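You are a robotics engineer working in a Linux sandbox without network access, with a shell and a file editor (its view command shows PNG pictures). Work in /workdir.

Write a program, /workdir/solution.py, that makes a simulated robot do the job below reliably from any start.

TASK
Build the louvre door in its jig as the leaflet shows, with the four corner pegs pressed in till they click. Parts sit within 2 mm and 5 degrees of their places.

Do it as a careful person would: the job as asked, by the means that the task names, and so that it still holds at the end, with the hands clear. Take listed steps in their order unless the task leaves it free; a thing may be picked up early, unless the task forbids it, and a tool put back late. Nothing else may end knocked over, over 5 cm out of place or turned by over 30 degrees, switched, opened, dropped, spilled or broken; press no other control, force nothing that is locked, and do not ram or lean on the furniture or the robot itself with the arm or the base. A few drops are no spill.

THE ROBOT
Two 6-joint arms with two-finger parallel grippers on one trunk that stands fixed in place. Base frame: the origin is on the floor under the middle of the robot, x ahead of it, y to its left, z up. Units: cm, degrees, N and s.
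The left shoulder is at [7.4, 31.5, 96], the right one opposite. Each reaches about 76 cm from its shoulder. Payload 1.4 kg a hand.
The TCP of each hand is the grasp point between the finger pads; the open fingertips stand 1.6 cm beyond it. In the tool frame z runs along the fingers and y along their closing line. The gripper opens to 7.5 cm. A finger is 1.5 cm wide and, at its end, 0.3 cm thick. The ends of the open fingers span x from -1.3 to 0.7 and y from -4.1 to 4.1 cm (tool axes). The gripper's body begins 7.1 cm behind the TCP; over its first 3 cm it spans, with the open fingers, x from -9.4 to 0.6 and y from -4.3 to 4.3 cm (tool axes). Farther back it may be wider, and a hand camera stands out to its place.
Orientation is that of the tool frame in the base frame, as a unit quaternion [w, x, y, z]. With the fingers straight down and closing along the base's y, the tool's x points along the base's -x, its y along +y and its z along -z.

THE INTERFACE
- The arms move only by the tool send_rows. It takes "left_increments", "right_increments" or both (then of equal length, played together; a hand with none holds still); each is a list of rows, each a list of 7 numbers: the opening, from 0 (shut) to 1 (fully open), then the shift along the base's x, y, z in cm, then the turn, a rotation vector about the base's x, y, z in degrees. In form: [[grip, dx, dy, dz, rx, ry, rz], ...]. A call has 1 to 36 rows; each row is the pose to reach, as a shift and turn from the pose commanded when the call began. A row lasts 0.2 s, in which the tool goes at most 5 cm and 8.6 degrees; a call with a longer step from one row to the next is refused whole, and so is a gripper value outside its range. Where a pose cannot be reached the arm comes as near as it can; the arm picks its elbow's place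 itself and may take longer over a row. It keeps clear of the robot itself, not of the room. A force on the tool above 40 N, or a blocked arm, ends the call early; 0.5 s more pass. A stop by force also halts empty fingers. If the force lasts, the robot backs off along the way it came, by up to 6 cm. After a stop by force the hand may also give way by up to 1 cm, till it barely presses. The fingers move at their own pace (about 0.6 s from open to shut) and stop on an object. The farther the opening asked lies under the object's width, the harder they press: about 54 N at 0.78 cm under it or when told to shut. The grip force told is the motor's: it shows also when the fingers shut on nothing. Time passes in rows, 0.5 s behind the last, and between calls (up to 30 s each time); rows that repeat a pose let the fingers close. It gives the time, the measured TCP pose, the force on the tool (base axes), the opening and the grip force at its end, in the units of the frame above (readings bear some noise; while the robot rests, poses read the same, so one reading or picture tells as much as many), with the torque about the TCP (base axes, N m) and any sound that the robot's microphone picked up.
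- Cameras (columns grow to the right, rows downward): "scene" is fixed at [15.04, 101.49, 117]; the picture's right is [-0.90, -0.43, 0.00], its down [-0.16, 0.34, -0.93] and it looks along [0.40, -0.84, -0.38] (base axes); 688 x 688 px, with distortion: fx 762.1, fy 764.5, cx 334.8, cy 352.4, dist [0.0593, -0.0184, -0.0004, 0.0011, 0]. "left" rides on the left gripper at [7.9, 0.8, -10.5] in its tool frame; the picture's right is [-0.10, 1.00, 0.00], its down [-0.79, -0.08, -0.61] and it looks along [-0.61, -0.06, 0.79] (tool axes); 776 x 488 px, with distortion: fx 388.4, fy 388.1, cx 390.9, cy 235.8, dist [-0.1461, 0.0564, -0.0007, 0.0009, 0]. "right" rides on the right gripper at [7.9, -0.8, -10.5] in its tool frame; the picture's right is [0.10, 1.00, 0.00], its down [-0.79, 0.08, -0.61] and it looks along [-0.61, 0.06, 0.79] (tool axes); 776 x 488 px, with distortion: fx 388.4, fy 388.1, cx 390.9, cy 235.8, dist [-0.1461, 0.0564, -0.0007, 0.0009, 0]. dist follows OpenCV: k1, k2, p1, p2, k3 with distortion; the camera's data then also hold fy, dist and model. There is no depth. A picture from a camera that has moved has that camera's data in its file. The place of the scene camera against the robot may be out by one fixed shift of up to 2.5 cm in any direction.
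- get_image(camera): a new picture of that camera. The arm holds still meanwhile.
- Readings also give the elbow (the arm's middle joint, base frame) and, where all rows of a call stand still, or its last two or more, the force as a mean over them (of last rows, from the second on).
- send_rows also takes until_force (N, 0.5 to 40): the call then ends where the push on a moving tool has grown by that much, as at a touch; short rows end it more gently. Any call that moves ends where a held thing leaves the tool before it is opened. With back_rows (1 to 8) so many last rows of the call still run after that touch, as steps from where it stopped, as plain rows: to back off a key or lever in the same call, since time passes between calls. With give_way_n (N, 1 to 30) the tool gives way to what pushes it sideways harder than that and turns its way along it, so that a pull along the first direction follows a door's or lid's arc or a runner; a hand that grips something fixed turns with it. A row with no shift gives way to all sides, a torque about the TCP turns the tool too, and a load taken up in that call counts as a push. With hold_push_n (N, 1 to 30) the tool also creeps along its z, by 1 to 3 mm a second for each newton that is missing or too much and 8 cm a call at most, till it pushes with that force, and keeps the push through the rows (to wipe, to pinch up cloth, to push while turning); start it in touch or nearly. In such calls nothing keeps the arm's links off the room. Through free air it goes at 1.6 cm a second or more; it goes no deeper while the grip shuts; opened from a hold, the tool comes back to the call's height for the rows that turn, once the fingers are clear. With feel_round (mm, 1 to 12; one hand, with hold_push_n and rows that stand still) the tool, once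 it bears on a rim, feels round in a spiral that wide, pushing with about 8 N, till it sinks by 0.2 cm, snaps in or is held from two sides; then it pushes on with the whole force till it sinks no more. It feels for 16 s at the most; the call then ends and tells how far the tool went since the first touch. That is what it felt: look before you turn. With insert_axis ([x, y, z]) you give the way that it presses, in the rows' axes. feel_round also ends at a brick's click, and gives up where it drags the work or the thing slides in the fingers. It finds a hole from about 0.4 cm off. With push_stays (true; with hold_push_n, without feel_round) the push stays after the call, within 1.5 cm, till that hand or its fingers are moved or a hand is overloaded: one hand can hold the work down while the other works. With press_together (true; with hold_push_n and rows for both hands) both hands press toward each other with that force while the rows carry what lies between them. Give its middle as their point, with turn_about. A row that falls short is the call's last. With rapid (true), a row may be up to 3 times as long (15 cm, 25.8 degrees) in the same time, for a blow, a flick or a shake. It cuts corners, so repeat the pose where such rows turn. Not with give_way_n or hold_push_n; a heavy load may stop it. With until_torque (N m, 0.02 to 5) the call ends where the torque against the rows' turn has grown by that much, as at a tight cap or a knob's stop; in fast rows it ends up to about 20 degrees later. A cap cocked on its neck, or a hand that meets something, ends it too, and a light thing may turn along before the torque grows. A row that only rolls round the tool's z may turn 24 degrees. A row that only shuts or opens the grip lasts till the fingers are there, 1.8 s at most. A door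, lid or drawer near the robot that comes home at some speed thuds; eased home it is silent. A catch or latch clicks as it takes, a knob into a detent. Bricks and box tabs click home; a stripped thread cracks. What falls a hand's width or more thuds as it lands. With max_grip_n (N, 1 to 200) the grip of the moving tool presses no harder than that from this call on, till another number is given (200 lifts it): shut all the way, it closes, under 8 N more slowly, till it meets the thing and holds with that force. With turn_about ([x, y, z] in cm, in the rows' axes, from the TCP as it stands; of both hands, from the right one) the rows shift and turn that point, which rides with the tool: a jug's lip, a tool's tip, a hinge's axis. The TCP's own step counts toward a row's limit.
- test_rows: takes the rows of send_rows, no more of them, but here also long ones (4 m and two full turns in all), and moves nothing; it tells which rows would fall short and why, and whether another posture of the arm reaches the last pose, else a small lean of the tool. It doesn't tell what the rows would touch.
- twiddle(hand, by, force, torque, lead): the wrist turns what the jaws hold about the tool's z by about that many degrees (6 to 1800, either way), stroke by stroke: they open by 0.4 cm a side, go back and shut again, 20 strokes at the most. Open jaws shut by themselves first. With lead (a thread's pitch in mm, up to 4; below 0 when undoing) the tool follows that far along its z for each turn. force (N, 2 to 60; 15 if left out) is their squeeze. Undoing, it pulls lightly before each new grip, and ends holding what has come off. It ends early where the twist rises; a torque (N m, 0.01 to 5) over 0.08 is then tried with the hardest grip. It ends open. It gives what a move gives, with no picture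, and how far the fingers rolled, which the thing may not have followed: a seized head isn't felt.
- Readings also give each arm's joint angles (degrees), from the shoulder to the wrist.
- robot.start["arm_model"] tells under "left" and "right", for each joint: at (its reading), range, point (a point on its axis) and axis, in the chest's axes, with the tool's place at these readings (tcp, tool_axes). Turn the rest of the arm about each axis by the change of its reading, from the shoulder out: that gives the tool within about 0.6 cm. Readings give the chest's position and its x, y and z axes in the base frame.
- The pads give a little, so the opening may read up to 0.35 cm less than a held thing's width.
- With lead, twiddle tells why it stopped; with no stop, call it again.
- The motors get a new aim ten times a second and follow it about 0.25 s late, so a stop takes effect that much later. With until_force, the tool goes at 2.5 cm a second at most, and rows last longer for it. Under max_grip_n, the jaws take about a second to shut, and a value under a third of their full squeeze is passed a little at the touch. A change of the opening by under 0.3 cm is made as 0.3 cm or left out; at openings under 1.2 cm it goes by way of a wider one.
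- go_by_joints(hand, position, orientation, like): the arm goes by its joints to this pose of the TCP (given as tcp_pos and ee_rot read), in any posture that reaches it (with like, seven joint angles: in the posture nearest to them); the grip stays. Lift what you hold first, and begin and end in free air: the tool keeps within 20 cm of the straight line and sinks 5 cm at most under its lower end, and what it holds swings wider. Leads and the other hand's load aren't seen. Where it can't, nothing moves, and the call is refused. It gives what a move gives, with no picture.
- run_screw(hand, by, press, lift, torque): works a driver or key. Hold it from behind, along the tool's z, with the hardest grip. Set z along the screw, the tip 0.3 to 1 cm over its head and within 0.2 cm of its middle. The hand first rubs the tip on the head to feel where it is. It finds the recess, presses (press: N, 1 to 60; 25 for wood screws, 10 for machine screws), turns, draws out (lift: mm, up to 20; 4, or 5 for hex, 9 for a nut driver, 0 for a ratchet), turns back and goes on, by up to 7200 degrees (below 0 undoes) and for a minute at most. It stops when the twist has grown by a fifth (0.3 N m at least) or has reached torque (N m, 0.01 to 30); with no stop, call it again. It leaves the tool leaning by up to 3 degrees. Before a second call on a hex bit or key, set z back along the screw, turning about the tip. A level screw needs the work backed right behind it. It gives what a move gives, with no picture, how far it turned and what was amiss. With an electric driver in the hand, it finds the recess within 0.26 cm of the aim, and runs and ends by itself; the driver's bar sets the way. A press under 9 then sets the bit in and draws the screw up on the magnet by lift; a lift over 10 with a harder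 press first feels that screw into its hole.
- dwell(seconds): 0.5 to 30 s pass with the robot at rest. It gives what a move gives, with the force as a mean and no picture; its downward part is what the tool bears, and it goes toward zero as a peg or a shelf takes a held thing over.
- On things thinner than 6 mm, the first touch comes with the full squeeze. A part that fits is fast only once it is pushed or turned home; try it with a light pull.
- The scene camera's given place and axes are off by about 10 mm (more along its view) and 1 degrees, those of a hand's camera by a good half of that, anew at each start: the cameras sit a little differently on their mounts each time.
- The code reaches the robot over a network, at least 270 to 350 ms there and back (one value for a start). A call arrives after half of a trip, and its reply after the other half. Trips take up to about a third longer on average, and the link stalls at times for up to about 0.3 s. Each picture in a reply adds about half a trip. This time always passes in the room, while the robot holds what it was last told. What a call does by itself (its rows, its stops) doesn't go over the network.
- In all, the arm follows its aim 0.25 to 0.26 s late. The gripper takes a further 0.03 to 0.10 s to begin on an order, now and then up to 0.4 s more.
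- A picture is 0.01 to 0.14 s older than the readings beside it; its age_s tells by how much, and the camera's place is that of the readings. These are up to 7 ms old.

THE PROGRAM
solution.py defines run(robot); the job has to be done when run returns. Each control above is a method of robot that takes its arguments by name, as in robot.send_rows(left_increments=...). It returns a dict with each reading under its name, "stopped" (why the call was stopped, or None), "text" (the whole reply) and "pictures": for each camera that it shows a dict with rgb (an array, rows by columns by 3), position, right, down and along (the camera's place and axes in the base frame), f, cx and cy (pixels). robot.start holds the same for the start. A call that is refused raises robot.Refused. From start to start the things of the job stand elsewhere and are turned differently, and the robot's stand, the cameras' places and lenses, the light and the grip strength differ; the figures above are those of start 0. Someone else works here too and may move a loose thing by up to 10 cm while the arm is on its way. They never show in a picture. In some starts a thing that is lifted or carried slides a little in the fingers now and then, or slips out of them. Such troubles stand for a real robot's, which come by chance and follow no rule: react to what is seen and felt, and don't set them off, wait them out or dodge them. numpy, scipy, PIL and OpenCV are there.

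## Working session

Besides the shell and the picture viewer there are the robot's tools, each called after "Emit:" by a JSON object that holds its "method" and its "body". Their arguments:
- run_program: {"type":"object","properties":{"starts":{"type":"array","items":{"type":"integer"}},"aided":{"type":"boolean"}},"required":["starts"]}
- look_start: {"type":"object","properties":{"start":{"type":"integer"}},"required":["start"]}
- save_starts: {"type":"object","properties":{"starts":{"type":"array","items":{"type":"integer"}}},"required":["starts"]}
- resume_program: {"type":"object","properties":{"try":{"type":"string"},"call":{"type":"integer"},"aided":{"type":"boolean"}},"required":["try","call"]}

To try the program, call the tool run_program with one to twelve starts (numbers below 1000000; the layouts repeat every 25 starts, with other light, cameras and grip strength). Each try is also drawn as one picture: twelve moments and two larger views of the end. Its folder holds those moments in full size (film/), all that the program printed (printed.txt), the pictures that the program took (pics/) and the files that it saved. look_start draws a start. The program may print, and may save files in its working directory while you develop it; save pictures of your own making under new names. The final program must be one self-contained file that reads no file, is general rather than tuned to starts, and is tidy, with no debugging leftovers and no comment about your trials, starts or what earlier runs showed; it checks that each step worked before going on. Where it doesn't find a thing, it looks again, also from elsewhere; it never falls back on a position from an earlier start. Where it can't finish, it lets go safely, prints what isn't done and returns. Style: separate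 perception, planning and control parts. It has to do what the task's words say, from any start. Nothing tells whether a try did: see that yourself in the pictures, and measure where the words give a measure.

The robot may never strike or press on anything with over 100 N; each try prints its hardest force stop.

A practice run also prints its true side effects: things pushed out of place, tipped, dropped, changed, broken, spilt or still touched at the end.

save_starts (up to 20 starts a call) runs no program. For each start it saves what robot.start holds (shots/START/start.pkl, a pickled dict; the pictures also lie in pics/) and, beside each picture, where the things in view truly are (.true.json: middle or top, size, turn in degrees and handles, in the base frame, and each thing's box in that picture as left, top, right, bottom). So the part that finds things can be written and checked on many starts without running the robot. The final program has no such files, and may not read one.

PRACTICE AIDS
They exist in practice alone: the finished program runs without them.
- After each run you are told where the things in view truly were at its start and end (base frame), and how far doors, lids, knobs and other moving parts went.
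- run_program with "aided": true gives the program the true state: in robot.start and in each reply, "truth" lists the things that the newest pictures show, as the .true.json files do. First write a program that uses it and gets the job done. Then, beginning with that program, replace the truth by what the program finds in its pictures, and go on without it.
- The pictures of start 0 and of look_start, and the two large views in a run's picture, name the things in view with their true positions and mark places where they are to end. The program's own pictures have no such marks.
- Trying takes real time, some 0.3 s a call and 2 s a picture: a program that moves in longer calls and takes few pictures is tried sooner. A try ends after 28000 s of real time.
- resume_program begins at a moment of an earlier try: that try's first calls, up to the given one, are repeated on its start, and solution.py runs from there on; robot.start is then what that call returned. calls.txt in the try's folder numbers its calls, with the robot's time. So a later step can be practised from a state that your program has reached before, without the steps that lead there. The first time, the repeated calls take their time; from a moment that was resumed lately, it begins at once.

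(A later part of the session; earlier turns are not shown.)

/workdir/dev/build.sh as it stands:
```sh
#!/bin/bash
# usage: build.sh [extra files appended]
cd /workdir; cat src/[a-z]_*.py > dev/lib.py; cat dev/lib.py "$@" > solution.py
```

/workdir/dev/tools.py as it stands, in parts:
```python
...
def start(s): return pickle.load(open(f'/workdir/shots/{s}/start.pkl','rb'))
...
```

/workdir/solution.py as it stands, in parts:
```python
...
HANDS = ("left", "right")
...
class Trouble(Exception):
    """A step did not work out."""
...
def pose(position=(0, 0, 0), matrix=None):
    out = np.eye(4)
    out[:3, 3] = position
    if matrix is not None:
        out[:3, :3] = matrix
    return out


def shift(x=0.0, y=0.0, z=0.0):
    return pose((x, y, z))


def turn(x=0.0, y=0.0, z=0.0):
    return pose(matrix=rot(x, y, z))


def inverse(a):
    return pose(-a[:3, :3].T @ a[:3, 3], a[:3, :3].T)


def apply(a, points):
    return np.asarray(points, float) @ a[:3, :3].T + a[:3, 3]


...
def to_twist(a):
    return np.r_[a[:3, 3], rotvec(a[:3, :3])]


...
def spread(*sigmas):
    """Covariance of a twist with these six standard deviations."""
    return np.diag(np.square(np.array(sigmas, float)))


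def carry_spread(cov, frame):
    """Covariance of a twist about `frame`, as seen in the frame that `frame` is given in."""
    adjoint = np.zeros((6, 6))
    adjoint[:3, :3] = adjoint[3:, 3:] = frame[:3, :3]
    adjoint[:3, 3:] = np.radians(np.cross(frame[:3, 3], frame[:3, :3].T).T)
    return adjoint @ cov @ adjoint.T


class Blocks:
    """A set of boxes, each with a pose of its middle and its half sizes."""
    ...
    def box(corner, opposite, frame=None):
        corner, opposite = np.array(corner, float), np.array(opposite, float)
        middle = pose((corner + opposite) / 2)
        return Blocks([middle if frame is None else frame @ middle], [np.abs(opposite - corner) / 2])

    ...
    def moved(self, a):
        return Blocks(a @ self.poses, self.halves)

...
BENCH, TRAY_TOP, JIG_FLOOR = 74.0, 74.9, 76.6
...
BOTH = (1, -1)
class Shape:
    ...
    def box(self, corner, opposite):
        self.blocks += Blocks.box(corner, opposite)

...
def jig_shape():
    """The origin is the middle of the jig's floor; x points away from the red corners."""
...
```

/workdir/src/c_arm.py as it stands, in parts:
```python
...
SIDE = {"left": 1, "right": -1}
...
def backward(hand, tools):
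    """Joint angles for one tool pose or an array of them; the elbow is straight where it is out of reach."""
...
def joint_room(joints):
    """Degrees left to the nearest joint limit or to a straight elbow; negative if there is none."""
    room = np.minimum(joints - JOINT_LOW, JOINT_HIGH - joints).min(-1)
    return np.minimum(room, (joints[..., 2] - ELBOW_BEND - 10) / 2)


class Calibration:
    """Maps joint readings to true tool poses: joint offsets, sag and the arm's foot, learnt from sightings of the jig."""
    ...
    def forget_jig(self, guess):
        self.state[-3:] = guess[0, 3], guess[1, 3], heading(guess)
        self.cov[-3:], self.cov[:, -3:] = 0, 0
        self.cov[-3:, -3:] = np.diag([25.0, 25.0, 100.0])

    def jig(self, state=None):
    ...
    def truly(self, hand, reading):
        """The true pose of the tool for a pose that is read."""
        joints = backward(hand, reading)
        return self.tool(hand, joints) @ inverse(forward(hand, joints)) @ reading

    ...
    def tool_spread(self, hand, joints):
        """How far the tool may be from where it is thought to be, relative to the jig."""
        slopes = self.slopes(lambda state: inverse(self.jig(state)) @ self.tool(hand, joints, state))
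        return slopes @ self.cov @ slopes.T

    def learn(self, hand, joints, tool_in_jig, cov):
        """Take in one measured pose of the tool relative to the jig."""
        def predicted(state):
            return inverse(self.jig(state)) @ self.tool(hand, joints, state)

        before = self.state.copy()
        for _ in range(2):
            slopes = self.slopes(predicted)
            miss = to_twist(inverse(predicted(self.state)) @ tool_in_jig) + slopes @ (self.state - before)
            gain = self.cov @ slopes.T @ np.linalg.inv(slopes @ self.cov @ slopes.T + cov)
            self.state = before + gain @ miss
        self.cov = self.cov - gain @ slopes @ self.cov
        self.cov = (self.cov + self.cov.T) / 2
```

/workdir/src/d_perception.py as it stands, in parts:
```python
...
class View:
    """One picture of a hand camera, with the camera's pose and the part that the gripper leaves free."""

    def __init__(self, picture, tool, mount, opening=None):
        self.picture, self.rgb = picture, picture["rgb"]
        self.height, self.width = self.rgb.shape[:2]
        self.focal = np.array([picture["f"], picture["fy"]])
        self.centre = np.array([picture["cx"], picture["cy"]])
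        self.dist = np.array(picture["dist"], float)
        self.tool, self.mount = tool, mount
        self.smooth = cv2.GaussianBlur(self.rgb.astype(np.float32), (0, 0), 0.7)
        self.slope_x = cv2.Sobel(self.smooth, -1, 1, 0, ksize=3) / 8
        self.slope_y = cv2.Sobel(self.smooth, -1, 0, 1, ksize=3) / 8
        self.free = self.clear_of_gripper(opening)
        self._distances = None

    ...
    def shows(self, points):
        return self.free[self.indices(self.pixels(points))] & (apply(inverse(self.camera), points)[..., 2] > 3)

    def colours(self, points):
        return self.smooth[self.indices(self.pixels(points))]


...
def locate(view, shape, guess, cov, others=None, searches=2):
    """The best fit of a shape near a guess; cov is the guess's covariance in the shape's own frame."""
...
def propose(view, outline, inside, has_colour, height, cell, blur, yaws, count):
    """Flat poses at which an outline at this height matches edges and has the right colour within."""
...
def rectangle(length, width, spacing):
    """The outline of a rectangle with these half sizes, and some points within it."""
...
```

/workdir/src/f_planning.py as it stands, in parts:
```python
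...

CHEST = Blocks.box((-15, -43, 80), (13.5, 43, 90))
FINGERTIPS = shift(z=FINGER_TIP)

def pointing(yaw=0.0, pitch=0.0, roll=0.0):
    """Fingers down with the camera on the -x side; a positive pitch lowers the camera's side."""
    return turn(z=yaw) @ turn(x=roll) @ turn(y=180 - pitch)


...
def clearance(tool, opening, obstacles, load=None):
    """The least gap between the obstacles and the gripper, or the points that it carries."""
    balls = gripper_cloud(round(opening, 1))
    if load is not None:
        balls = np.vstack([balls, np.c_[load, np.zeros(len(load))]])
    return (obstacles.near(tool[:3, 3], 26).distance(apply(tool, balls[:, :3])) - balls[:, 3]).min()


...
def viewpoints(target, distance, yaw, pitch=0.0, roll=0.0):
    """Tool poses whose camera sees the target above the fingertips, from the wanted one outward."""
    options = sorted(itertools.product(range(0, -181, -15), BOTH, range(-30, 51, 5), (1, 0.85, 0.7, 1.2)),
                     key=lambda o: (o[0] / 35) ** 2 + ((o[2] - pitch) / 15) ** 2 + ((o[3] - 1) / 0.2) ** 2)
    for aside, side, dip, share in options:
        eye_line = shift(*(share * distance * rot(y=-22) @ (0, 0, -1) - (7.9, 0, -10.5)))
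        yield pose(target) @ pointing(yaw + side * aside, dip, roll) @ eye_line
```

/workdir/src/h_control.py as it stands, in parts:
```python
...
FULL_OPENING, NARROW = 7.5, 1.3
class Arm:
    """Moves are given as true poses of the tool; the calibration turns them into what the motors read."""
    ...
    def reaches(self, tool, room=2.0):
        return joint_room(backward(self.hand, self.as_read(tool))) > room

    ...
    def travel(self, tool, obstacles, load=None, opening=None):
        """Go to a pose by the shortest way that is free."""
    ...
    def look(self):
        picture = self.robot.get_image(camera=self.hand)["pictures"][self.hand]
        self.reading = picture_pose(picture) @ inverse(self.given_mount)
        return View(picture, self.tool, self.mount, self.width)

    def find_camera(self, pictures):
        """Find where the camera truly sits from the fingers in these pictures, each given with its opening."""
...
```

View /workdir/pics/m.png

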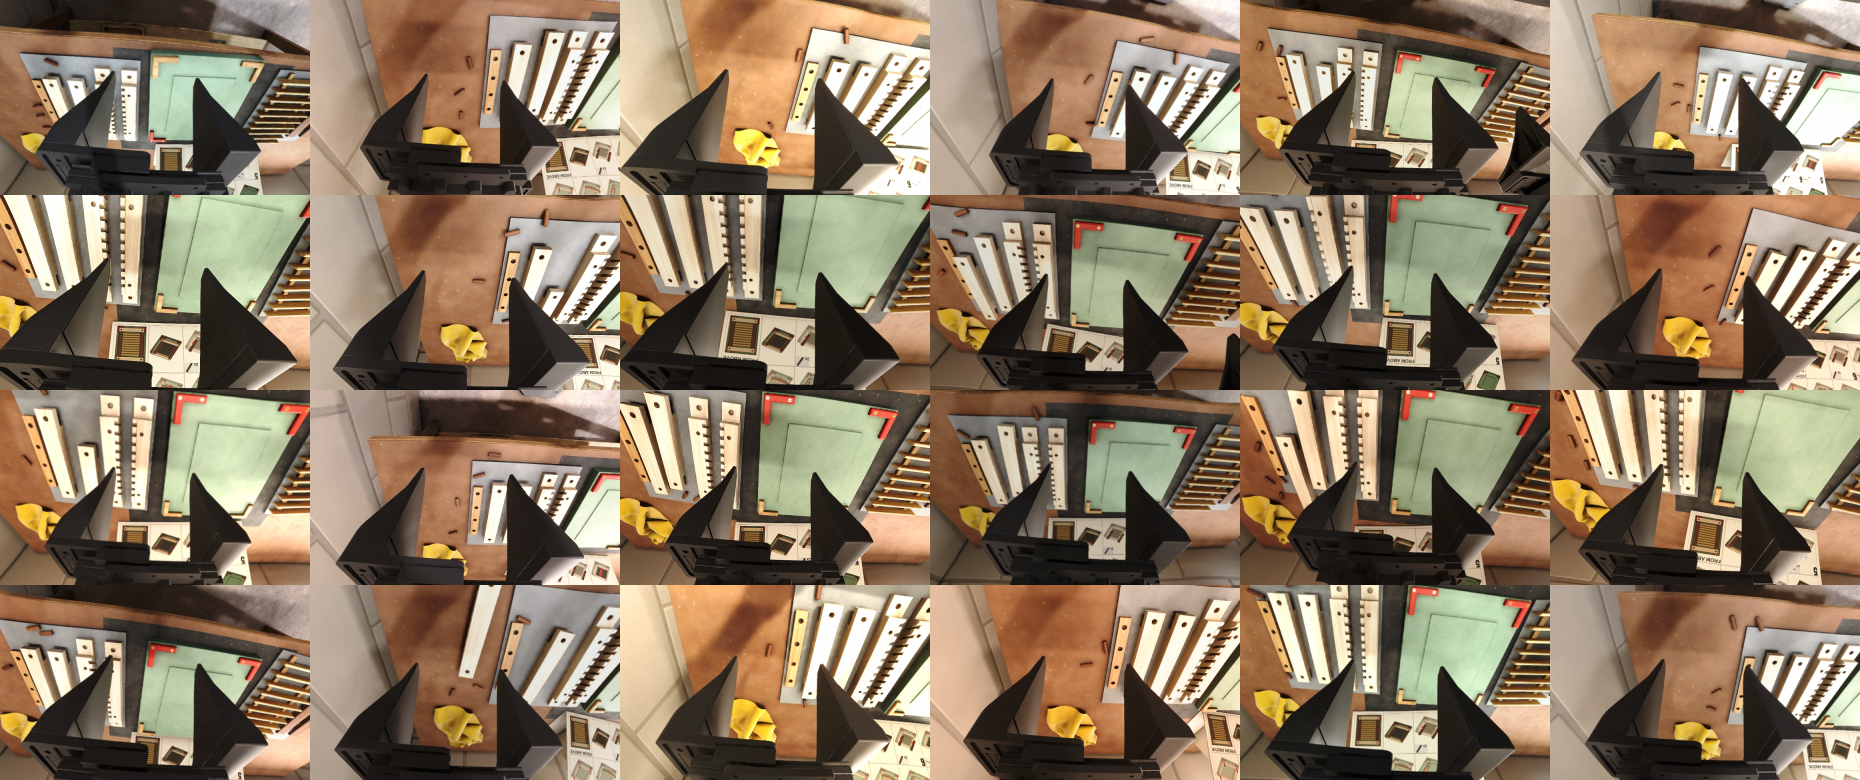

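```bash
cd /workdir; python3 - <<'E'
s=open('/workdir/src/h_control.py').read()
s=s.replace("""        return View(picture, self.tool, self.mount, self.width)
""","""        return View(picture, self.tool, self.mount, self.width, self.hand, self.reading)
""")
open('/workdir/src/h_control.py','w').write(s)
s=open('/workdir/src/d_perception.py').read()
s=s.replace("def __init__(self, picture, tool, mount, opening=None):","def __init__(self, picture, tool, mount, opening=None, hand=None, reading=None):")
s=s.replace("        self.tool, self.mount = tool, mount\n","        self.tool, self.mount, self.hand, self.reading = tool, mount, hand, reading\n")
open('/workdir/src/d_perception.py','w').write(s)
E
cat > src/e_scene.py <<'E'


# ======================================================================================
# Perception: the jig and the parts on the bench
# ======================================================================================

JIG = jig_shape()
CHEST = Blocks.box((-15, -43, 80), (13.5, 43, 90))
ARM_NOISE = spread(0.08, 0.08, 0.08, 0.15, 0.15, 0.15)


def is_jig_green(rgb):
    return (rgb[..., 1] > rgb[..., 0] - 8) & (rgb[..., 1] > 60)


class Scene:
    """What is known about the bench."""

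    def __init__(self, calibration):
        self.calibration, self.parts = calibration, []
        self.fixtures = CHEST + Blocks.box((0, -120, 60), (120, 120, BENCH))
        self.door, self.red_at_foot = JIG, 0.0

    @property
    def jig(self):
        return self.calibration.jig()

    def keep_off_leaflet(self):
        """The leaflet leans back on a stand behind the jig."""
        foot = shift(self.jig[0, 3] + 20, self.jig[1, 3], BENCH) @ turn(y=24)
        self.fixtures += Blocks.box((0, -22, -1), (12, 22, 32), foot)

    def obstacles(self):
        return self.fixtures + self.door.blocks.moved(self.jig)

    def arm_doubt(self, view, place):
        """Covariance of a pose in a picture that stems from the arm, as a twist about that pose."""
        cov = self.calibration.tool_spread(view.hand, backward(view.hand, view.reading)) + 2 * ARM_NOISE
        return carry_spread(cov, inverse(place) @ view.tool)

    def find_jig(self, view):
        """Search the whole picture for the jig."""
        self.calibration.hold_jig()
        fits = [locate(view, self.door, guess @ turn(z=180 * ((guess[:3, 0] @ self.jig[:3, 0]) < 0)),
                       self.arm_doubt(view, guess) + spread(1, 1, 0.1, 0.1, 0.1, 3), searches=3)
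                for guess in propose(view, *rectangle(16.1, 13.3, 1.5), is_jig_green, JIG_FLOOR, 0.5, 0.8,
                                     range(0, 180, 5), 3)]
        fits = [fit for fit in fits if fit.share > 0.55 and fit.count > 90]
        if not fits:
            return None
        fit = max(fits, key=lambda fit: fit.merit)
        self.calibration.forget_jig(fit.pose)
        return self.learn(view, fit)

    def sight_jig(self, view, others=None):
        """The jig's pose as this picture shows it, or None."""
        self.calibration.loosen_jig(0.03, 0.06)
        fit = locate(view, self.door, self.jig, self.arm_doubt(view, self.jig), others)
        if fit.share < 0.5 or fit.count < 30:
            return None
        return self.learn(view, fit)

    def learn(self, view, fit):
        tool_in_jig = inverse(fit.pose) @ view.tool
        cov = carry_spread(2 * np.linalg.inv(fit.information + 0.1 * np.eye(6)), inverse(tool_in_jig)) + ARM_NOISE
        self.calibration.learn(view.hand, backward(view.hand, view.reading), view.reading, tool_in_jig, cov)
        view.tool = self.calibration.truly(view.hand, view.reading)
        return view.tool @ inverse(tool_in_jig)

    def weigh_corners(self, view, jig):
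        """Gather evidence on which end of the jig has the red corners."""
        for end, side in itertools.product(BOTH, BOTH):
            points = apply(jig, [(end * 15.3, side * y, 1.0) for y in (9.5, 10.3, 11.0)]
                           + [(end * x, side * 12.3, 1.0) for x in (12.5, 13.3, 14.0)])
            red, green, _ = view.colours(points[view.shows(points)]).T
            self.red_at_foot -= end * np.sum((red - green) / (red + green + 1) - 0.2)
E
python3 - <<'E'
s=open('/workdir/src/f_planning.py').read()
s=s.replace("CHEST = Blocks.box((-15, -43, 80), (13.5, 43, 90))\n","")
open('/workdir/src/f_planning.py','w').write(s)
s=open('/workdir/src/c_arm.py').read()
s=s.replace('''        self.cov[-3:], self.cov[:, -3:] = 0, 0
        self.cov[-3:, -3:] = np.diag([25.0, 25.0, 100.0])
''','''        self.hold_jig()
        self.loosen_jig(5, 10)

    def hold_jig(self):
        self.cov[-3:], self.cov[:, -3:] = 0, 0

    def loosen_jig(self, distance, angle):
        self.cov[-3:, -3:] += np.diag(np.square([distance, distance, angle]))
''')
s=s.replace('''    def learn(self, hand, joints, tool_in_jig, cov):
        """Take in one measured pose of the tool relative to the jig."""
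        def predicted(state):
            return inverse(self.jig(state)) @ self.tool(hand, joints, state)
''','''    def learn(self, hand, joints, reading, tool_in_jig, cov):
        """Take in one measured pose of the tool relative to the jig."""
        def predicted(state):
            return inverse(self.jig(state)) @ self.tool(hand, joints, state)
''').replace("def learn(self, hand, joints, reading, tool_in_jig, cov):","def learn(self, hand, joints, tool_in_jig, cov):")
open('/workdir/src/c_arm.py','w').write(s)
s=open('/workdir/src/e_scene.py').read()
s=s.replace("backward(view.hand, view.reading), view.reading, tool_in_jig","backward(view.hand, view.reading), tool_in_jig")
open('/workdir/src/e_scene.py','w').write(s)
E
cat > src/k_job.py <<'E'


# ======================================================================================
# The job
# ======================================================================================

class Job:
    def __init__(self, robot):
        self.robot = robot
        self.calibration = Calibration()
        self.scene = Scene(self.calibration)
        self.arms = {hand: Arm(robot, hand, self.calibration) for hand in HANDS}
        self.busy = set(HANDS)

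    def park(self, hand):
        if hand in self.busy:
            side = SIDE[hand]
            self.arms[hand].travel(shift(26, 48 * side, 96) @ pointing(20 * side, 10), self.scene.obstacles(), opening=NARROW)
            self.busy.remove(hand)

    def use(self, hand):
        """This arm, with the other one out of the way."""
        self.park(HANDS[hand == "left"])
        self.busy.add(hand)
        return self.arms[hand]

    def look_at(self, hand, target, distance, yaw, pitch=0.0, roll=0.0):
        arm, obstacles = self.use(hand), self.scene.obstacles()
        for tool in viewpoints(target, distance, yaw, pitch, roll):
            if tool[2, 3] > 85 and joint_room(backward(hand, tool)) > 0 and arm.reaches(tool) \
                    and clearance(tool, NARROW, obstacles) > 2.5:
                arm.travel(tool, obstacles, opening=NARROW)
                return arm.look()
        raise Trouble("no place to look from")

    def find_jig(self):
        for hand, x, y in (("right", 44, 2), ("left", 40, 10), ("right", 32, -10), ("left", 52, 20), ("right", 52, -15)):
            if self.scene.find_jig(self.look_at(hand, (x, y, JIG_FLOOR), 36, -25 * SIDE[hand], 5)) is not None:
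                return
        raise Trouble("the jig was not found")

    def calibrate(self):
        """Find the cameras on the hands, the jig, and the errors of both arms."""
        for hand, arm in self.arms.items():
            wide = (self.robot.start["pictures"][hand], arm.width)
            self.park(hand)
            arm.find_camera([wide, (arm.look().picture, arm.width)])
        self.find_jig()
        self.scene.keep_off_leaflet()
        for hand in ("right", "left"):
            side = SIDE[hand]
            for x, y, distance, yaw, pitch, roll in ((-4, 0, 30, -25, 10, 0), (-5, 4, 27, -90, 10, -20), (4, 4, 25, -85, 20, 30),
                                                     (-3, 0, 26, 10, 30, 0), (-8, 6, 24, 40, -5, 0)):
                target = self.scene.jig[:3, 3] + (x, y * side, 0)
                view = self.look_at(hand, target, distance, yaw * side, pitch, roll * side)
                jig = self.scene.sight_jig(view)
                if jig is not None:
                    self.scene.weigh_corners(view, jig)
        if self.scene.red_at_foot < 0:
            self.calibration.state[-1] += 180
E
cat > dev/hooks.py <<'E'


# ---- development hooks
import pickle, time
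np.set_printoptions(precision=2, suppress=True, linewidth=200)
class Counter:
    def __init__(s, robot): s._r=robot; s.n=0; s.t=0
    def __getattr__(s, k):
        f=getattr(s._r,k)
        if k in('start','Refused'): return f
        def g(**kw):
            s.n+=1; r=f(**kw); s.t=r.get('time',s.t)
            if r.get('stopped'): print('   STOP',s.n,r['stopped'][:150])
            for key in r:
                if 'sound' in key or 'reach' in key: print('   NOTE',s.n,key,r[key])
            return r
        return g
VIEWS=[0]
_look=Arm.look
def look(self):
    v=_look(self); v.number=VIEWS[0]; VIEWS[0]+=1
    d={k:x for k,x in v.picture.items() if k!='rgb'}
    d['png']=cv2.imencode('.png',v.rgb)[1]
    pickle.dump(dict(pic=d,tool=v.tool,mount=v.mount,opening=self.width,hand=v.hand,reading=v.reading,call=self.robot.n,cal=(self.calibration.state.copy(),self.calibration.cov.copy())),open(f'v{v.number:03d}.pkl','wb'))
    return v
Arm.look=look
_learn=Scene.learn
def learn(self,view,fit):
    pre=to_twist(inverse(view.tool)@self.jig@inverse(fit.pose)@view.tool); out=_learn(self,view,fit)
    if VERBOSE: print(f'   jig v{view.number} {view.hand[0]} n={fit.count} s={fit.share:.2f}',pre,self.calibration.state[-3:])
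    return out
Scene.learn=learn
VERBOSE=True
E
cat > dev/x2.py <<'E'
def run(robot):
    robot=Counter(robot); job=Job(robot); t=time.time(); job.calibrate(); print('red',job.scene.red_at_foot,'cpu',time.process_time())
    print(job.calibration.state[:-3].reshape(2,-1))
    x,y=job.scene.jig[:2,3]
    for hand,dx,dy,d,yaw,pitch in (('left',-6,30,34,0,0),('left',8,36,32,0,0),('left',0,42,32,-80,0),('left',0,36,32,70,0),
                                   ('right',-10,-30,34,0,0),('right',8,-40,32,0,0),('right',0,-38,32,80,0),('right',0,-34,32,-70,0)):
        v=job.look_at(hand,(x+dx,y+dy,76),d,yaw,pitch)
    if 0:
        for tool in (shift(30,-15,90)@pointing(100,20,0),shift(30,-35,88)@pointing(-100,20,0),shift(26,-15,95)@pointing(-90,30,0)):
            job.arms['right'].travel(tool,job.scene.obstacles()); job.arms['right'].look()
    pickle.dump(job.calibration.state,open('cal.pkl','wb'))
E
dev/build.sh dev/hooks.py dev/x2.py; sed -i 's/    if 0:/    if 1:/' solution.py
```

```text
(no output)
```

Emit:
{"method": "run_program", "body": {"starts": [2], "aided": true}}

```text
start 2: the program crashed; ended at 116 s after 53 calls; force stops 0; side effects: none; picture: runs/008_start2/film.png
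truly, at the start (base frame, cm): louvre jig middle [47.5, 14.0, 75.8], turned -90.0 degrees; left slotted stile middle [47.5, -5.5, 76.3], turned -90.0 degrees; lapped rail middle [47.5, -18.5, 76.3], turned 0.0 degrees; cover strip middle [44.8, 59.7, 76.0], turned -85.0 degrees; right slotted stile middle [47.5, -11.9, 76.3], turned -90.0 degrees; lapped rail middle [47.5, -24.9, 76.3], turned 0.0 degrees; cover strip middle [45.4, 54.0, 76.0], turned -85.0 degrees; louvre slat middle [32.6, 40.8, 76.4], turned -85.0 degrees; louvre slat middle [35.7, 41.1, 76.4], turned -85.0 degrees; louvre slat middle [38.8, 41.4, 76.4], turned -85.0 degrees; louvre slat middle [41.9, 41.7, 76.4], turned -85.0 degrees; louvre slat middle [45.0, 42.0, 76.4], turned -85.0 degrees; louvre slat middle [48.1, 42.3, 76.4], turned -85.0 degrees; louvre slat middle [51.2, 42.6, 76.4], turned -85.0 degrees; louvre slat middle [54.2, 42.8, 76.4], turned -85.0 degrees; louvre slat middle [57.3, 43.1, 76.4], turned -85.0 degrees
truly, at the end (base frame, cm): louvre jig middle [47.5, 14.0, 75.8], turned -90.0 degrees; left slotted stile middle [47.5, -5.5, 76.3], turned -90.0 degrees; lapped rail middle [47.5, -18.5, 76.3], turned 0.0 degrees; cover strip middle [44.8, 59.7, 76.0], turned -85.0 degrees; right slotted stile middle [47.5, -11.9, 76.3], turned -90.0 degrees; lapped rail middle [47.5, -24.9, 76.3], turned 0.0 degrees; cover strip middle [45.4, 54.0, 76.0], turned -85.0 degrees; louvre slat middle [32.6, 40.8, 76.4], turned -85.0 degrees; louvre slat middle [35.7, 41.1, 76.4], turned -85.0 degrees; louvre slat middle [38.8, 41.4, 76.4], turned -85.0 degrees; louvre slat middle [41.9, 41.7, 76.4], turned -85.0 degrees; louvre slat middle [45.0, 42.0, 76.4], turned -85.0 degrees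; louvre slat middle [48.1, 42.3, 76.4], turned -85.0 degrees; louvre slat middle [51.2, 42.6, 76.4], turned -85.0 degrees; louvre slat middle [54.2, 42.8, 76.4], turned -85.0 degrees; louvre slat middle [57.3, 43.1, 76.4], turned -85.0 degrees
   jig v2 r n=196 s=0.70 [ 0.83  0.19 -0.51  0.46 -2.32 -0.08] [48.83 13.24 -1.46]
   jig v3 r n=168 s=0.77 [ 0.04 -0.4   0.44  0.29 -0.1   0.55] [48.46 14.05  1.34]
   jig v4 r n=158 s=0.73 [-0.03  0.13  0.08  0.14  0.78  0.21] [48.69 13.66  0.37]
   jig v5 r n=159 s=0.78 [ 0.43  0.24 -0.12 -0.4  -0.08  0.  ] [48.68 13.65 -0.15]
   jig v6 r n=161 s=0.72 [ 0.01  0.06  0.17 -0.03 -0.36  0.1 ] [48.63 13.64 -0.3 ]
   jig v7 r n=125 s=0.77 [ 0.09 -0.12  0.04 -0.13 -0.26 -0.  ] [48.67 13.64 -0.27]
   jig v8 l n=195 s=0.85 [-0.68  0.87  0.31 -0.13  5.24  0.42] [46.69 15.32  2.09]
   jig v9 l n=193 s=0.77 [-0.04 -0.2  -0.16  0.12 -0.56  0.14] [46.66 15.48  2.08]
   jig v10 l n=164 s=0.78 [ 0.34  0.03  0.12  0.58 -0.19 -0.09] [46.65 15.31  2.15]
   jig v11 l n=179 s=0.82 [-0.07  0.19  0.06 -0.03  0.11  0.3 ] [46.53 15.39  2.3 ]
   jig v12 l n=152 s=0.83 [-0.11 -0.21 -0.16  0.37 -0.14  0.21] [46.46 15.45  2.41]
red 20.923784 cpu 5.211274252
[[-2.14  0.84 -0.19  5.1  -0.06 -0.25 -0.15  0.17  0.26 -0.31  0.19  0.04 -0.18  0.01 -0.54  0.08]
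 [ 2.35 -0.83  0.98 -2.74  0.59 -1.19  0.75  0.13  0.52  0.25 -0.18 -0.05  0.01 -0.21 -0.49  0.09]]
   NOTE 53 right hand out of reach, approached as far as the arm can row 4 (row 4: joint 6 at its end (1 is at the shoulder); short by 0.6 cm and 0.0 degrees)
Traceback (most recent call last):
  File "solution.py", line 1069, in run
    job.arms['right'].travel(tool,job.scene.obstacles()); job.arms['right'].look()
    ~~~~~~~~~~~~~~~~~~~~~~~~^^^^^^^^^^^^^^^^^^^^^^^^^^^^
  File "solution.py", line 941, in travel
    raise Trouble("the arm was stopped on its way")
<run_path>.Trouble: the arm was stopped on its way
```

```bash
cd /workdir && ls && ls src dev runs && wc -l src/*.py dev/*.py && cat src/a_geometry.py src/b_shapes.py
```

```text
dev
pics
runs
shots
solution.py
src
start0
summ.py
dev:
a1.py
base0.py
build.sh
eng0.py
err.pkl
hooks.py
j.pkl
kin0.py
lib.py
mont.py
s.pkl
shp.py
t1.py
t10.py
t11.py
t12.py
t13.py
t2.py
t3.py
t4.py
t5.py
t6.py
t7.py
t8.py
t9.py
tools.py
v4.pkl
x1.py
x2.py

runs:
002_start1
004_start20
005_start20
006_start9
007_start13
008_start2

src:
a_geometry.py
b_shapes.py
c_arm.py
d_perception.py
e_scene.py
f_planning.py
h_control.py
k_job.py
   139 src/a_geometry.py
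   190 src/b_shapes.py
   130 src/c_arm.py
   247 src/d_perception.py
    76 src/e_scene.py
    68 src/f_planning.py
   116 src/h_control.py
    60 src/k_job.py
     7 dev/a1.py
    56 dev/base0.py
   136 dev/eng0.py
    33 dev/hooks.py
    28 dev/kin0.py
  1026 dev/lib.py
    14 dev/mont.py
    77 dev/shp.py
     9 dev/t1.py
    33 dev/t10.py
    42 dev/t11.py
    29 dev/t12.py
     9 dev/t13.py
    33 dev/t2.py
    21 dev/t3.py
    20 dev/t4.py
    31 dev/t5.py
    70 dev/t6.py
    26 dev/t7.py
    33 dev/t8.py
    20 dev/t9.py
    81 dev/tools.py
    51 dev/x1.py
    11 dev/x2.py
  2922 total
"""Build the louvre door in its jig: stiles, rails, pegs, slats, cover strips.

Parts of this file: geometry, shapes, arm model, perception, planning, control, the job.
Lengths are in cm, angles in degrees.  A pose is a 4 x 4 matrix; a twist is a shift and a rotation vector.
"""
import functools
import itertools

import cv2
import numpy as np
from scipy.spatial.transform import Rotation

HANDS = ("left", "right")
RANDOM = np.random.default_rng(0)


class Trouble(Exception):
    """A step did not work out."""


# ======================================================================================
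# Geometry
# ======================================================================================

def rot(x=0.0, y=0.0, z=0.0):
    """Rotation matrix of a rotation vector."""
    return cv2.Rodrigues(np.radians([x, y, z]))[0]


def rotvec(matrix):
    return np.degrees(Rotation.from_matrix(matrix).as_rotvec())


def pose(position=(0, 0, 0), matrix=None):
    out = np.eye(4)
    out[:3, 3] = position
    if matrix is not None:
        out[:3, :3] = matrix
    return out


def shift(x=0.0, y=0.0, z=0.0):
    return pose((x, y, z))


def turn(x=0.0, y=0.0, z=0.0):
    return pose(matrix=rot(x, y, z))


def inverse(a):
    return pose(-a[:3, :3].T @ a[:3, 3], a[:3, :3].T)


def apply(a, points):
    return np.asarray(points, float) @ a[:3, :3].T + a[:3, 3]


def from_twist(twist):
    return pose(twist[:3], rot(*twist[3:]))


def to_twist(a):
    return np.r_[a[:3, 3], rotvec(a[:3, :3])]


def between(a, b, share):
    """The pose that lies this share of the way from a to b."""
    return a @ from_twist(to_twist(inverse(a) @ b) * share)


def heading(a):
    return np.degrees(np.arctan2(a[1, 0], a[0, 0]))


def tilt(a):
    return np.degrees(np.arccos(np.clip(a[2, 2], -1, 1)))


def level(a, z=None):
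    """The same place and heading, lying flat."""
    return pose((a[0, 3], a[1, 3], a[2, 3] if z is None else z), rot(z=heading(a)))


def spread(*sigmas):
    """Covariance of a twist with these six standard deviations."""
    return np.diag(np.square(np.array(sigmas, float)))


def carry_spread(cov, frame):
    """Covariance of a twist about `frame`, as seen in the frame that `frame` is given in."""
    adjoint = np.zeros((6, 6))
    adjoint[:3, :3] = adjoint[3:, 3:] = frame[:3, :3]
    adjoint[:3, 3:] = np.radians(np.cross(frame[:3, 3], frame[:3, :3].T).T)
    return adjoint @ cov @ adjoint.T


class Blocks:
    """A set of boxes, each with a pose of its middle and its half sizes."""

    def __init__(self, poses=(), halves=()):
        self.poses = np.array(poses, float).reshape(-1, 4, 4)
        self.halves = np.array(halves, float).reshape(-1, 3)

    @staticmethod
    def box(corner, opposite, frame=None):
        corner, opposite = np.array(corner, float), np.array(opposite, float)
        middle = pose((corner + opposite) / 2)
        return Blocks([middle if frame is None else frame @ middle], [np.abs(opposite - corner) / 2])

    def __add__(self, other):
        return Blocks(np.concatenate([self.poses, other.poses]), np.concatenate([self.halves, other.halves]))

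    def moved(self, a):
        return Blocks(a @ self.poses, self.halves)

    def local(self, points):
        return (points[None] - self.poses[:, None, :3, 3]) @ self.poses[:, :3, :3]

    def near(self, point, radius):
        keep = self.distances(np.array([point]))[:, 0] < radius
        return Blocks(self.poses[keep], self.halves[keep])

    def distances(self, points):
        """Signed distance of each point from each box."""
        over = np.abs(self.local(points)) - self.halves[:, None]
        return np.linalg.norm(np.maximum(over, 0), axis=2) + np.minimum(over.max(2), 0)

    def distance(self, points):
        return self.distances(points).min(0, initial=99.0)

    def hide(self, points, eye, slack=0.03):
        """Which points cannot be seen from the eye."""
        start = self.local(points)
        way = self.local(np.array([eye])) - start
        way[np.abs(way) < 1e-9] = 1e-9
        half = self.halves[:, None] - slack
        one, two = (-half - start) / way, (half - start) / way
        enter, leave = np.minimum(one, two).max(2), np.maximum(one, two).min(2)
        return ((enter < leave) & (leave > 0) & (enter < 1)).any(0)


# ======================================================================================
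# Shapes: a part has its origin in its middle and its length along x
# ======================================================================================

BENCH, TRAY_TOP, JIG_FLOOR = 74.0, 74.9, 76.6
PANEL, DOOR_TOP, SLANT = 0.25, 2.8, 35.0
BOTH = (1, -1)


class Shape:
    """Edge samples and solid blocks of a rigid thing."""

    def __init__(self):
        self.points, self.tangents, self.blocks = np.zeros((0, 3)), np.zeros((0, 3)), Blocks()

    def add_edges(self, points, tangents):
        self.points = np.vstack([self.points, points])
        self.tangents = np.vstack([self.tangents, np.broadcast_to(tangents, np.shape(points))])

    def line(self, start, end, count):
        start, way = np.array(start, float), np.subtract(end, start)
        self.add_edges(start + np.outer(np.arange(1, count + 1) / (count + 1), way), way / np.linalg.norm(way))

    def circle(self, middle, radius, count=12):
        angles = np.arange(count) * 2 * np.pi / count
        self.add_edges(middle + radius * np.c_[np.cos(angles), np.sin(angles), 0 * angles],
                       np.c_[-np.sin(angles), np.cos(angles), 0 * angles])

    def box(self, corner, opposite):
        self.blocks += Blocks.box(corner, opposite)

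    def include(self, other, place):
        self.add_edges(apply(place, other.points), other.tangents @ place[:3, :3].T)
        self.blocks += other.blocks.moved(place)

    def edges(self, eye):
        return self.points, self.tangents


class PegShape(Shape):
    """A chamfered cylinder, whose outline depends on where it is seen from."""

    RADIUS, HALF, CHAMFER = 0.49, 1.5, 0.11

    def __init__(self):
        super().__init__()
        self.box((-self.HALF, -0.33, -0.33), (self.HALF, 0.33, 0.33))

    def edges(self, eye):
        outline, shoulder = Shape(), self.HALF - self.CHAMFER
        facing, graze = np.arctan2(eye[2], eye[1]), np.arccos(min(self.RADIUS / np.hypot(eye[1], eye[2]), 1))
        angles = facing + np.arange(16) * np.pi / 8
        radial = np.c_[0 * angles, np.cos(angles), np.sin(angles)]
        for end in BOTH:
            flank = self.RADIUS * np.array([0, np.cos(facing + end * graze), np.sin(facing + end * graze)])
            outline.line(flank - (shoulder, 0, 0), flank + (shoulder, 0, 0), 10)
            axial = np.array([end, 0, 0])
            for reach, radius, face in ((shoulder, self.RADIUS, radial), (self.HALF, self.RADIUS - self.CHAMFER, axial)):
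                ring = reach * axial + radius * radial
                seen = (((eye - ring) * face).sum(1) > 0) | (((eye - ring) * (radial + axial)).sum(1) > 0)
                outline.add_edges(ring[seen], np.cross([1, 0, 0], radial[seen]))
        return outline.points, outline.tangents


def jig_shape():
    """The origin is the middle of the jig's floor; x points away from the red corners."""
    shape, length, width, depth = Shape(), 16.1, 13.3, JIG_FLOOR - BENCH
    shape.box((-length, -width, -depth), (length, width, 0))
    shape.box((-10.75, -7.75, 0), (10.75, 7.75, PANEL))
    for e in BOTH:
        for x, y, z, count in ((length, width, 0, 24), (length, width, -depth, 20), (10.75, 7.75, PANEL, 12)):
            shape.line((-x, e * y, z), (x, e * y, z), count)
            shape.line((e * x, -y, z), (e * x, y, z), count - 4)
        for t in BOTH:
            shape.line((e * length, t * width, 0), (e * length, t * width, -depth), 3)
            for z, bevel, sides in ((0, 0, 6), (0.79, 0, 2), (0.98, 0.21, 6)):
                x, y = 14.59 + bevel, 11.59 + bevel
                ring = [(10.37, y), (x, y), (x, 7.37), (15.78, 7.37), (15.78, 12.78), (10.37, 12.78), (10.37, y)]
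                for a, b, count in zip(ring, ring[1:], (6, 6, 2, 8, 8, 2)[:sides]):
                    shape.line((e * a[0], t * a[1], z), (e * b[0], t * b[1], z), count)
                for corner in ((10.37, y), (x, 7.37)) if z else ():
                    shape.box((e * corner[0], t * corner[1], 0), (e * 15.78, t * 12.78, z))
    return shape


def stile_shape(side):
    """The slots open toward -y on the left stile (side 1), toward +y on the right one, and sink toward +x."""
    shape, slope = Shape(), np.tan(np.radians(SLANT))
    outer, inner, back = 1.8 * side, -1.8 * side, -1.0 * side
    shape.box((-14.5, -1.8, -1.4), (14.5, 1.8, -0.08))
    shape.box((-10.88, -1.8, -0.08), (10.88, 1.8, 1.32))
    shape.line((-10.88, outer, 1.38), (10.88, outer, 1.38), 24)
    for e in BOTH:
        shape.line((-14.5, e * 1.8, -1.4), (14.5, e * 1.8, -1.4), 16)
        for y in (outer, inner):
            shape.line((e * 10.88, y, 0), (e * 14.5, y, 0), 5)
            shape.line((e * 10.88, y, 0), (e * 10.88, y, 1.4), 2)
            shape.line((e * 14.5, y, 0), (e * 14.5, y, -1.4), 2)
        for x, z in ((14.5, -1.4), (14.5, 0), (10.88, 0), (10.88, 1.4)):
            shape.line((e * x, -1.8, z), (e * x, 1.8, z), 6)
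        shape.circle((e * 12.7, 0, -0.08), 0.5, 10)
        shape.circle((e * 8.0, 0, 1.32), 0.41, 8)
    for x in np.arange(-9, 10, 2.0):
        shape.line((x - 0.39, inner, 1.37), (x - 0.39, back, 1.37), 2)
        shape.line((x - 1.2, back, 1.38), (x - 0.39, back, 1.38), 1)
        shape.line((x - 0.39, inner, 1.4), (x + 0.5, inner, 1.4), 1)
        for wall in (x - 0.22, x + 0.57):
            shape.line((wall - 1.2 * slope, inner, 1.2), (wall + 0.8 * slope, inner, -0.8), 3)
    return shape


def rail_shape():
    shape = Shape()
    shape.box((-11.5, -1.8, 0), (11.5, 1.8, 1.4))
    shape.box((-7.88, -1.78, -1.4), (7.88, 1.78, 0))
    for e in BOTH:
        shape.line((-11.5, e * 1.8, 1.4), (11.5, e * 1.8, 1.4), 26)
        shape.line((-7.88, e * 1.78, -1.4), (7.88, e * 1.78, -1.4), 12)
        for x, z in ((11.5, 1.4), (11.5, 0), (7.88, -1.4)):
            shape.line((e * x, -1.8, z), (e * x, 1.8, z), 6)
        for y in (1.79, -1.79):
            shape.line((e * 7.88, y, 0), (e * 11.5, y, 0), 4)
            shape.line((e * 7.88, y, 0), (e * 7.88, y, -1.4), 2)
            shape.line((e * 11.5, y, 0), (e * 11.5, y, 1.4), 2)
        shape.circle((e * 9.7, 0, 1.4), 0.5, 12)
    return shape


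def slat_shape():
    shape = Shape()
    for y, z in ((0.31, 1.11), (0.15, 1.3)):
        shape.box((-8.55, -y, -z), (8.55, y, z))
    for a, b in itertools.product(BOTH, BOTH):
        shape.line((-8.65, a * 0.31, b * 1.11), (8.65, a * 0.31, b * 1.11), 20)
        shape.line((-8.65, a * 0.15, b * 1.3), (8.65, a * 0.15, b * 1.3), 12)
        shape.line((a * 8.54, b * 0.31, -1.3), (a * 8.54, b * 0.31, 1.3), 5)
        shape.line((a * 8.64, -0.31, b * 1.17), (a * 8.64, 0.31, b * 1.17), 4)
    return shape


def strip_shape():
    shape = Shape()
    shape.box((-10.8, -1.66, 0.1), (10.8, 1.66, 0.88))
    for e in BOTH:
        for z in (0.1, 0.88):
            shape.line((-10.8, e * 1.68, z), (10.8, e * 1.68, z), 24)
        for z in (0.1, 0.95):
            shape.line((e * 10.8, -1.7, z), (e * 10.8, 1.7, z), 8)
        shape.circle((e * 8.0, 0, -0.92), 0.36, 8)
        shape.box((e * 8.0 - 0.25, -0.25, -0.92), (e * 8.0 + 0.25, 0.25, 0.1))
    return shape


FINGER_TIP, FINGER_FRONT = 1.6, 0.6
# Sections of a finger: place along the tool's z, rear edge along x, thickness.
FINGER_SECTIONS = [(1.6, -0.72, 0.28), (-1.1, -3.0, 0.75), (-5.0, -6.4, 2.4), (-6.1, -9.4, 2.4)]


def gripper_pieces(opening):
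    """Points whose convex hulls cover the fingers and the gripper's body, in the tool frame."""
    pieces = []
    for side in BOTH:
        rings = [np.array([(x, side * (opening / 2 + y), z) for x in (FINGER_FRONT, rear) for y in (0, thick)])
                 for z, rear, thick in FINGER_SECTIONS]
        pieces += [np.vstack([a, (a + b) / 2, b]) for a, b in zip(rings, rings[1:])]
    pieces.append(np.array(list(itertools.product((0.7, -9.4), np.linspace(-3.7, 3.7, 5), (-6.1, -7.1)))))
    pieces.append(np.array(list(itertools.product((0.3, -9.4), np.linspace(-4.5, 4.5, 5), (-7.1, -10.1)))))
    return pieces


def finger_shape(hand, opening):
    """The outlines of the fingers as the hand's camera sees them."""
    shape = Shape()
    for side in BOTH:
        def at(x, y, z):
            return x, side * SIDE[hand] * (opening / 2 + y), z

        front, tip = at(FINGER_FRONT, 0, FINGER_TIP), at(FINGER_FRONT, 0.278, FINGER_TIP)
        knee, rear = at(FINGER_FRONT, 0.753, -1.1), at(-0.726, 0, FINGER_TIP)
        shape.line(front, tip, 3)
        shape.line(tip, knee, 12)
        shape.line(knee, at(FINGER_FRONT, 1.96, -4.0), 14)
        if opening > 2:
            shape.line(front, rear, 5)
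            shape.line(rear, at(-4.17, 0.146, -2.5), 16)
        if side < 0 and opening > 4:
            shape.line(at(FINGER_FRONT, 0.5, -6.094), at(FINGER_FRONT, 2.2, -6.094), 8)
    return shape
```

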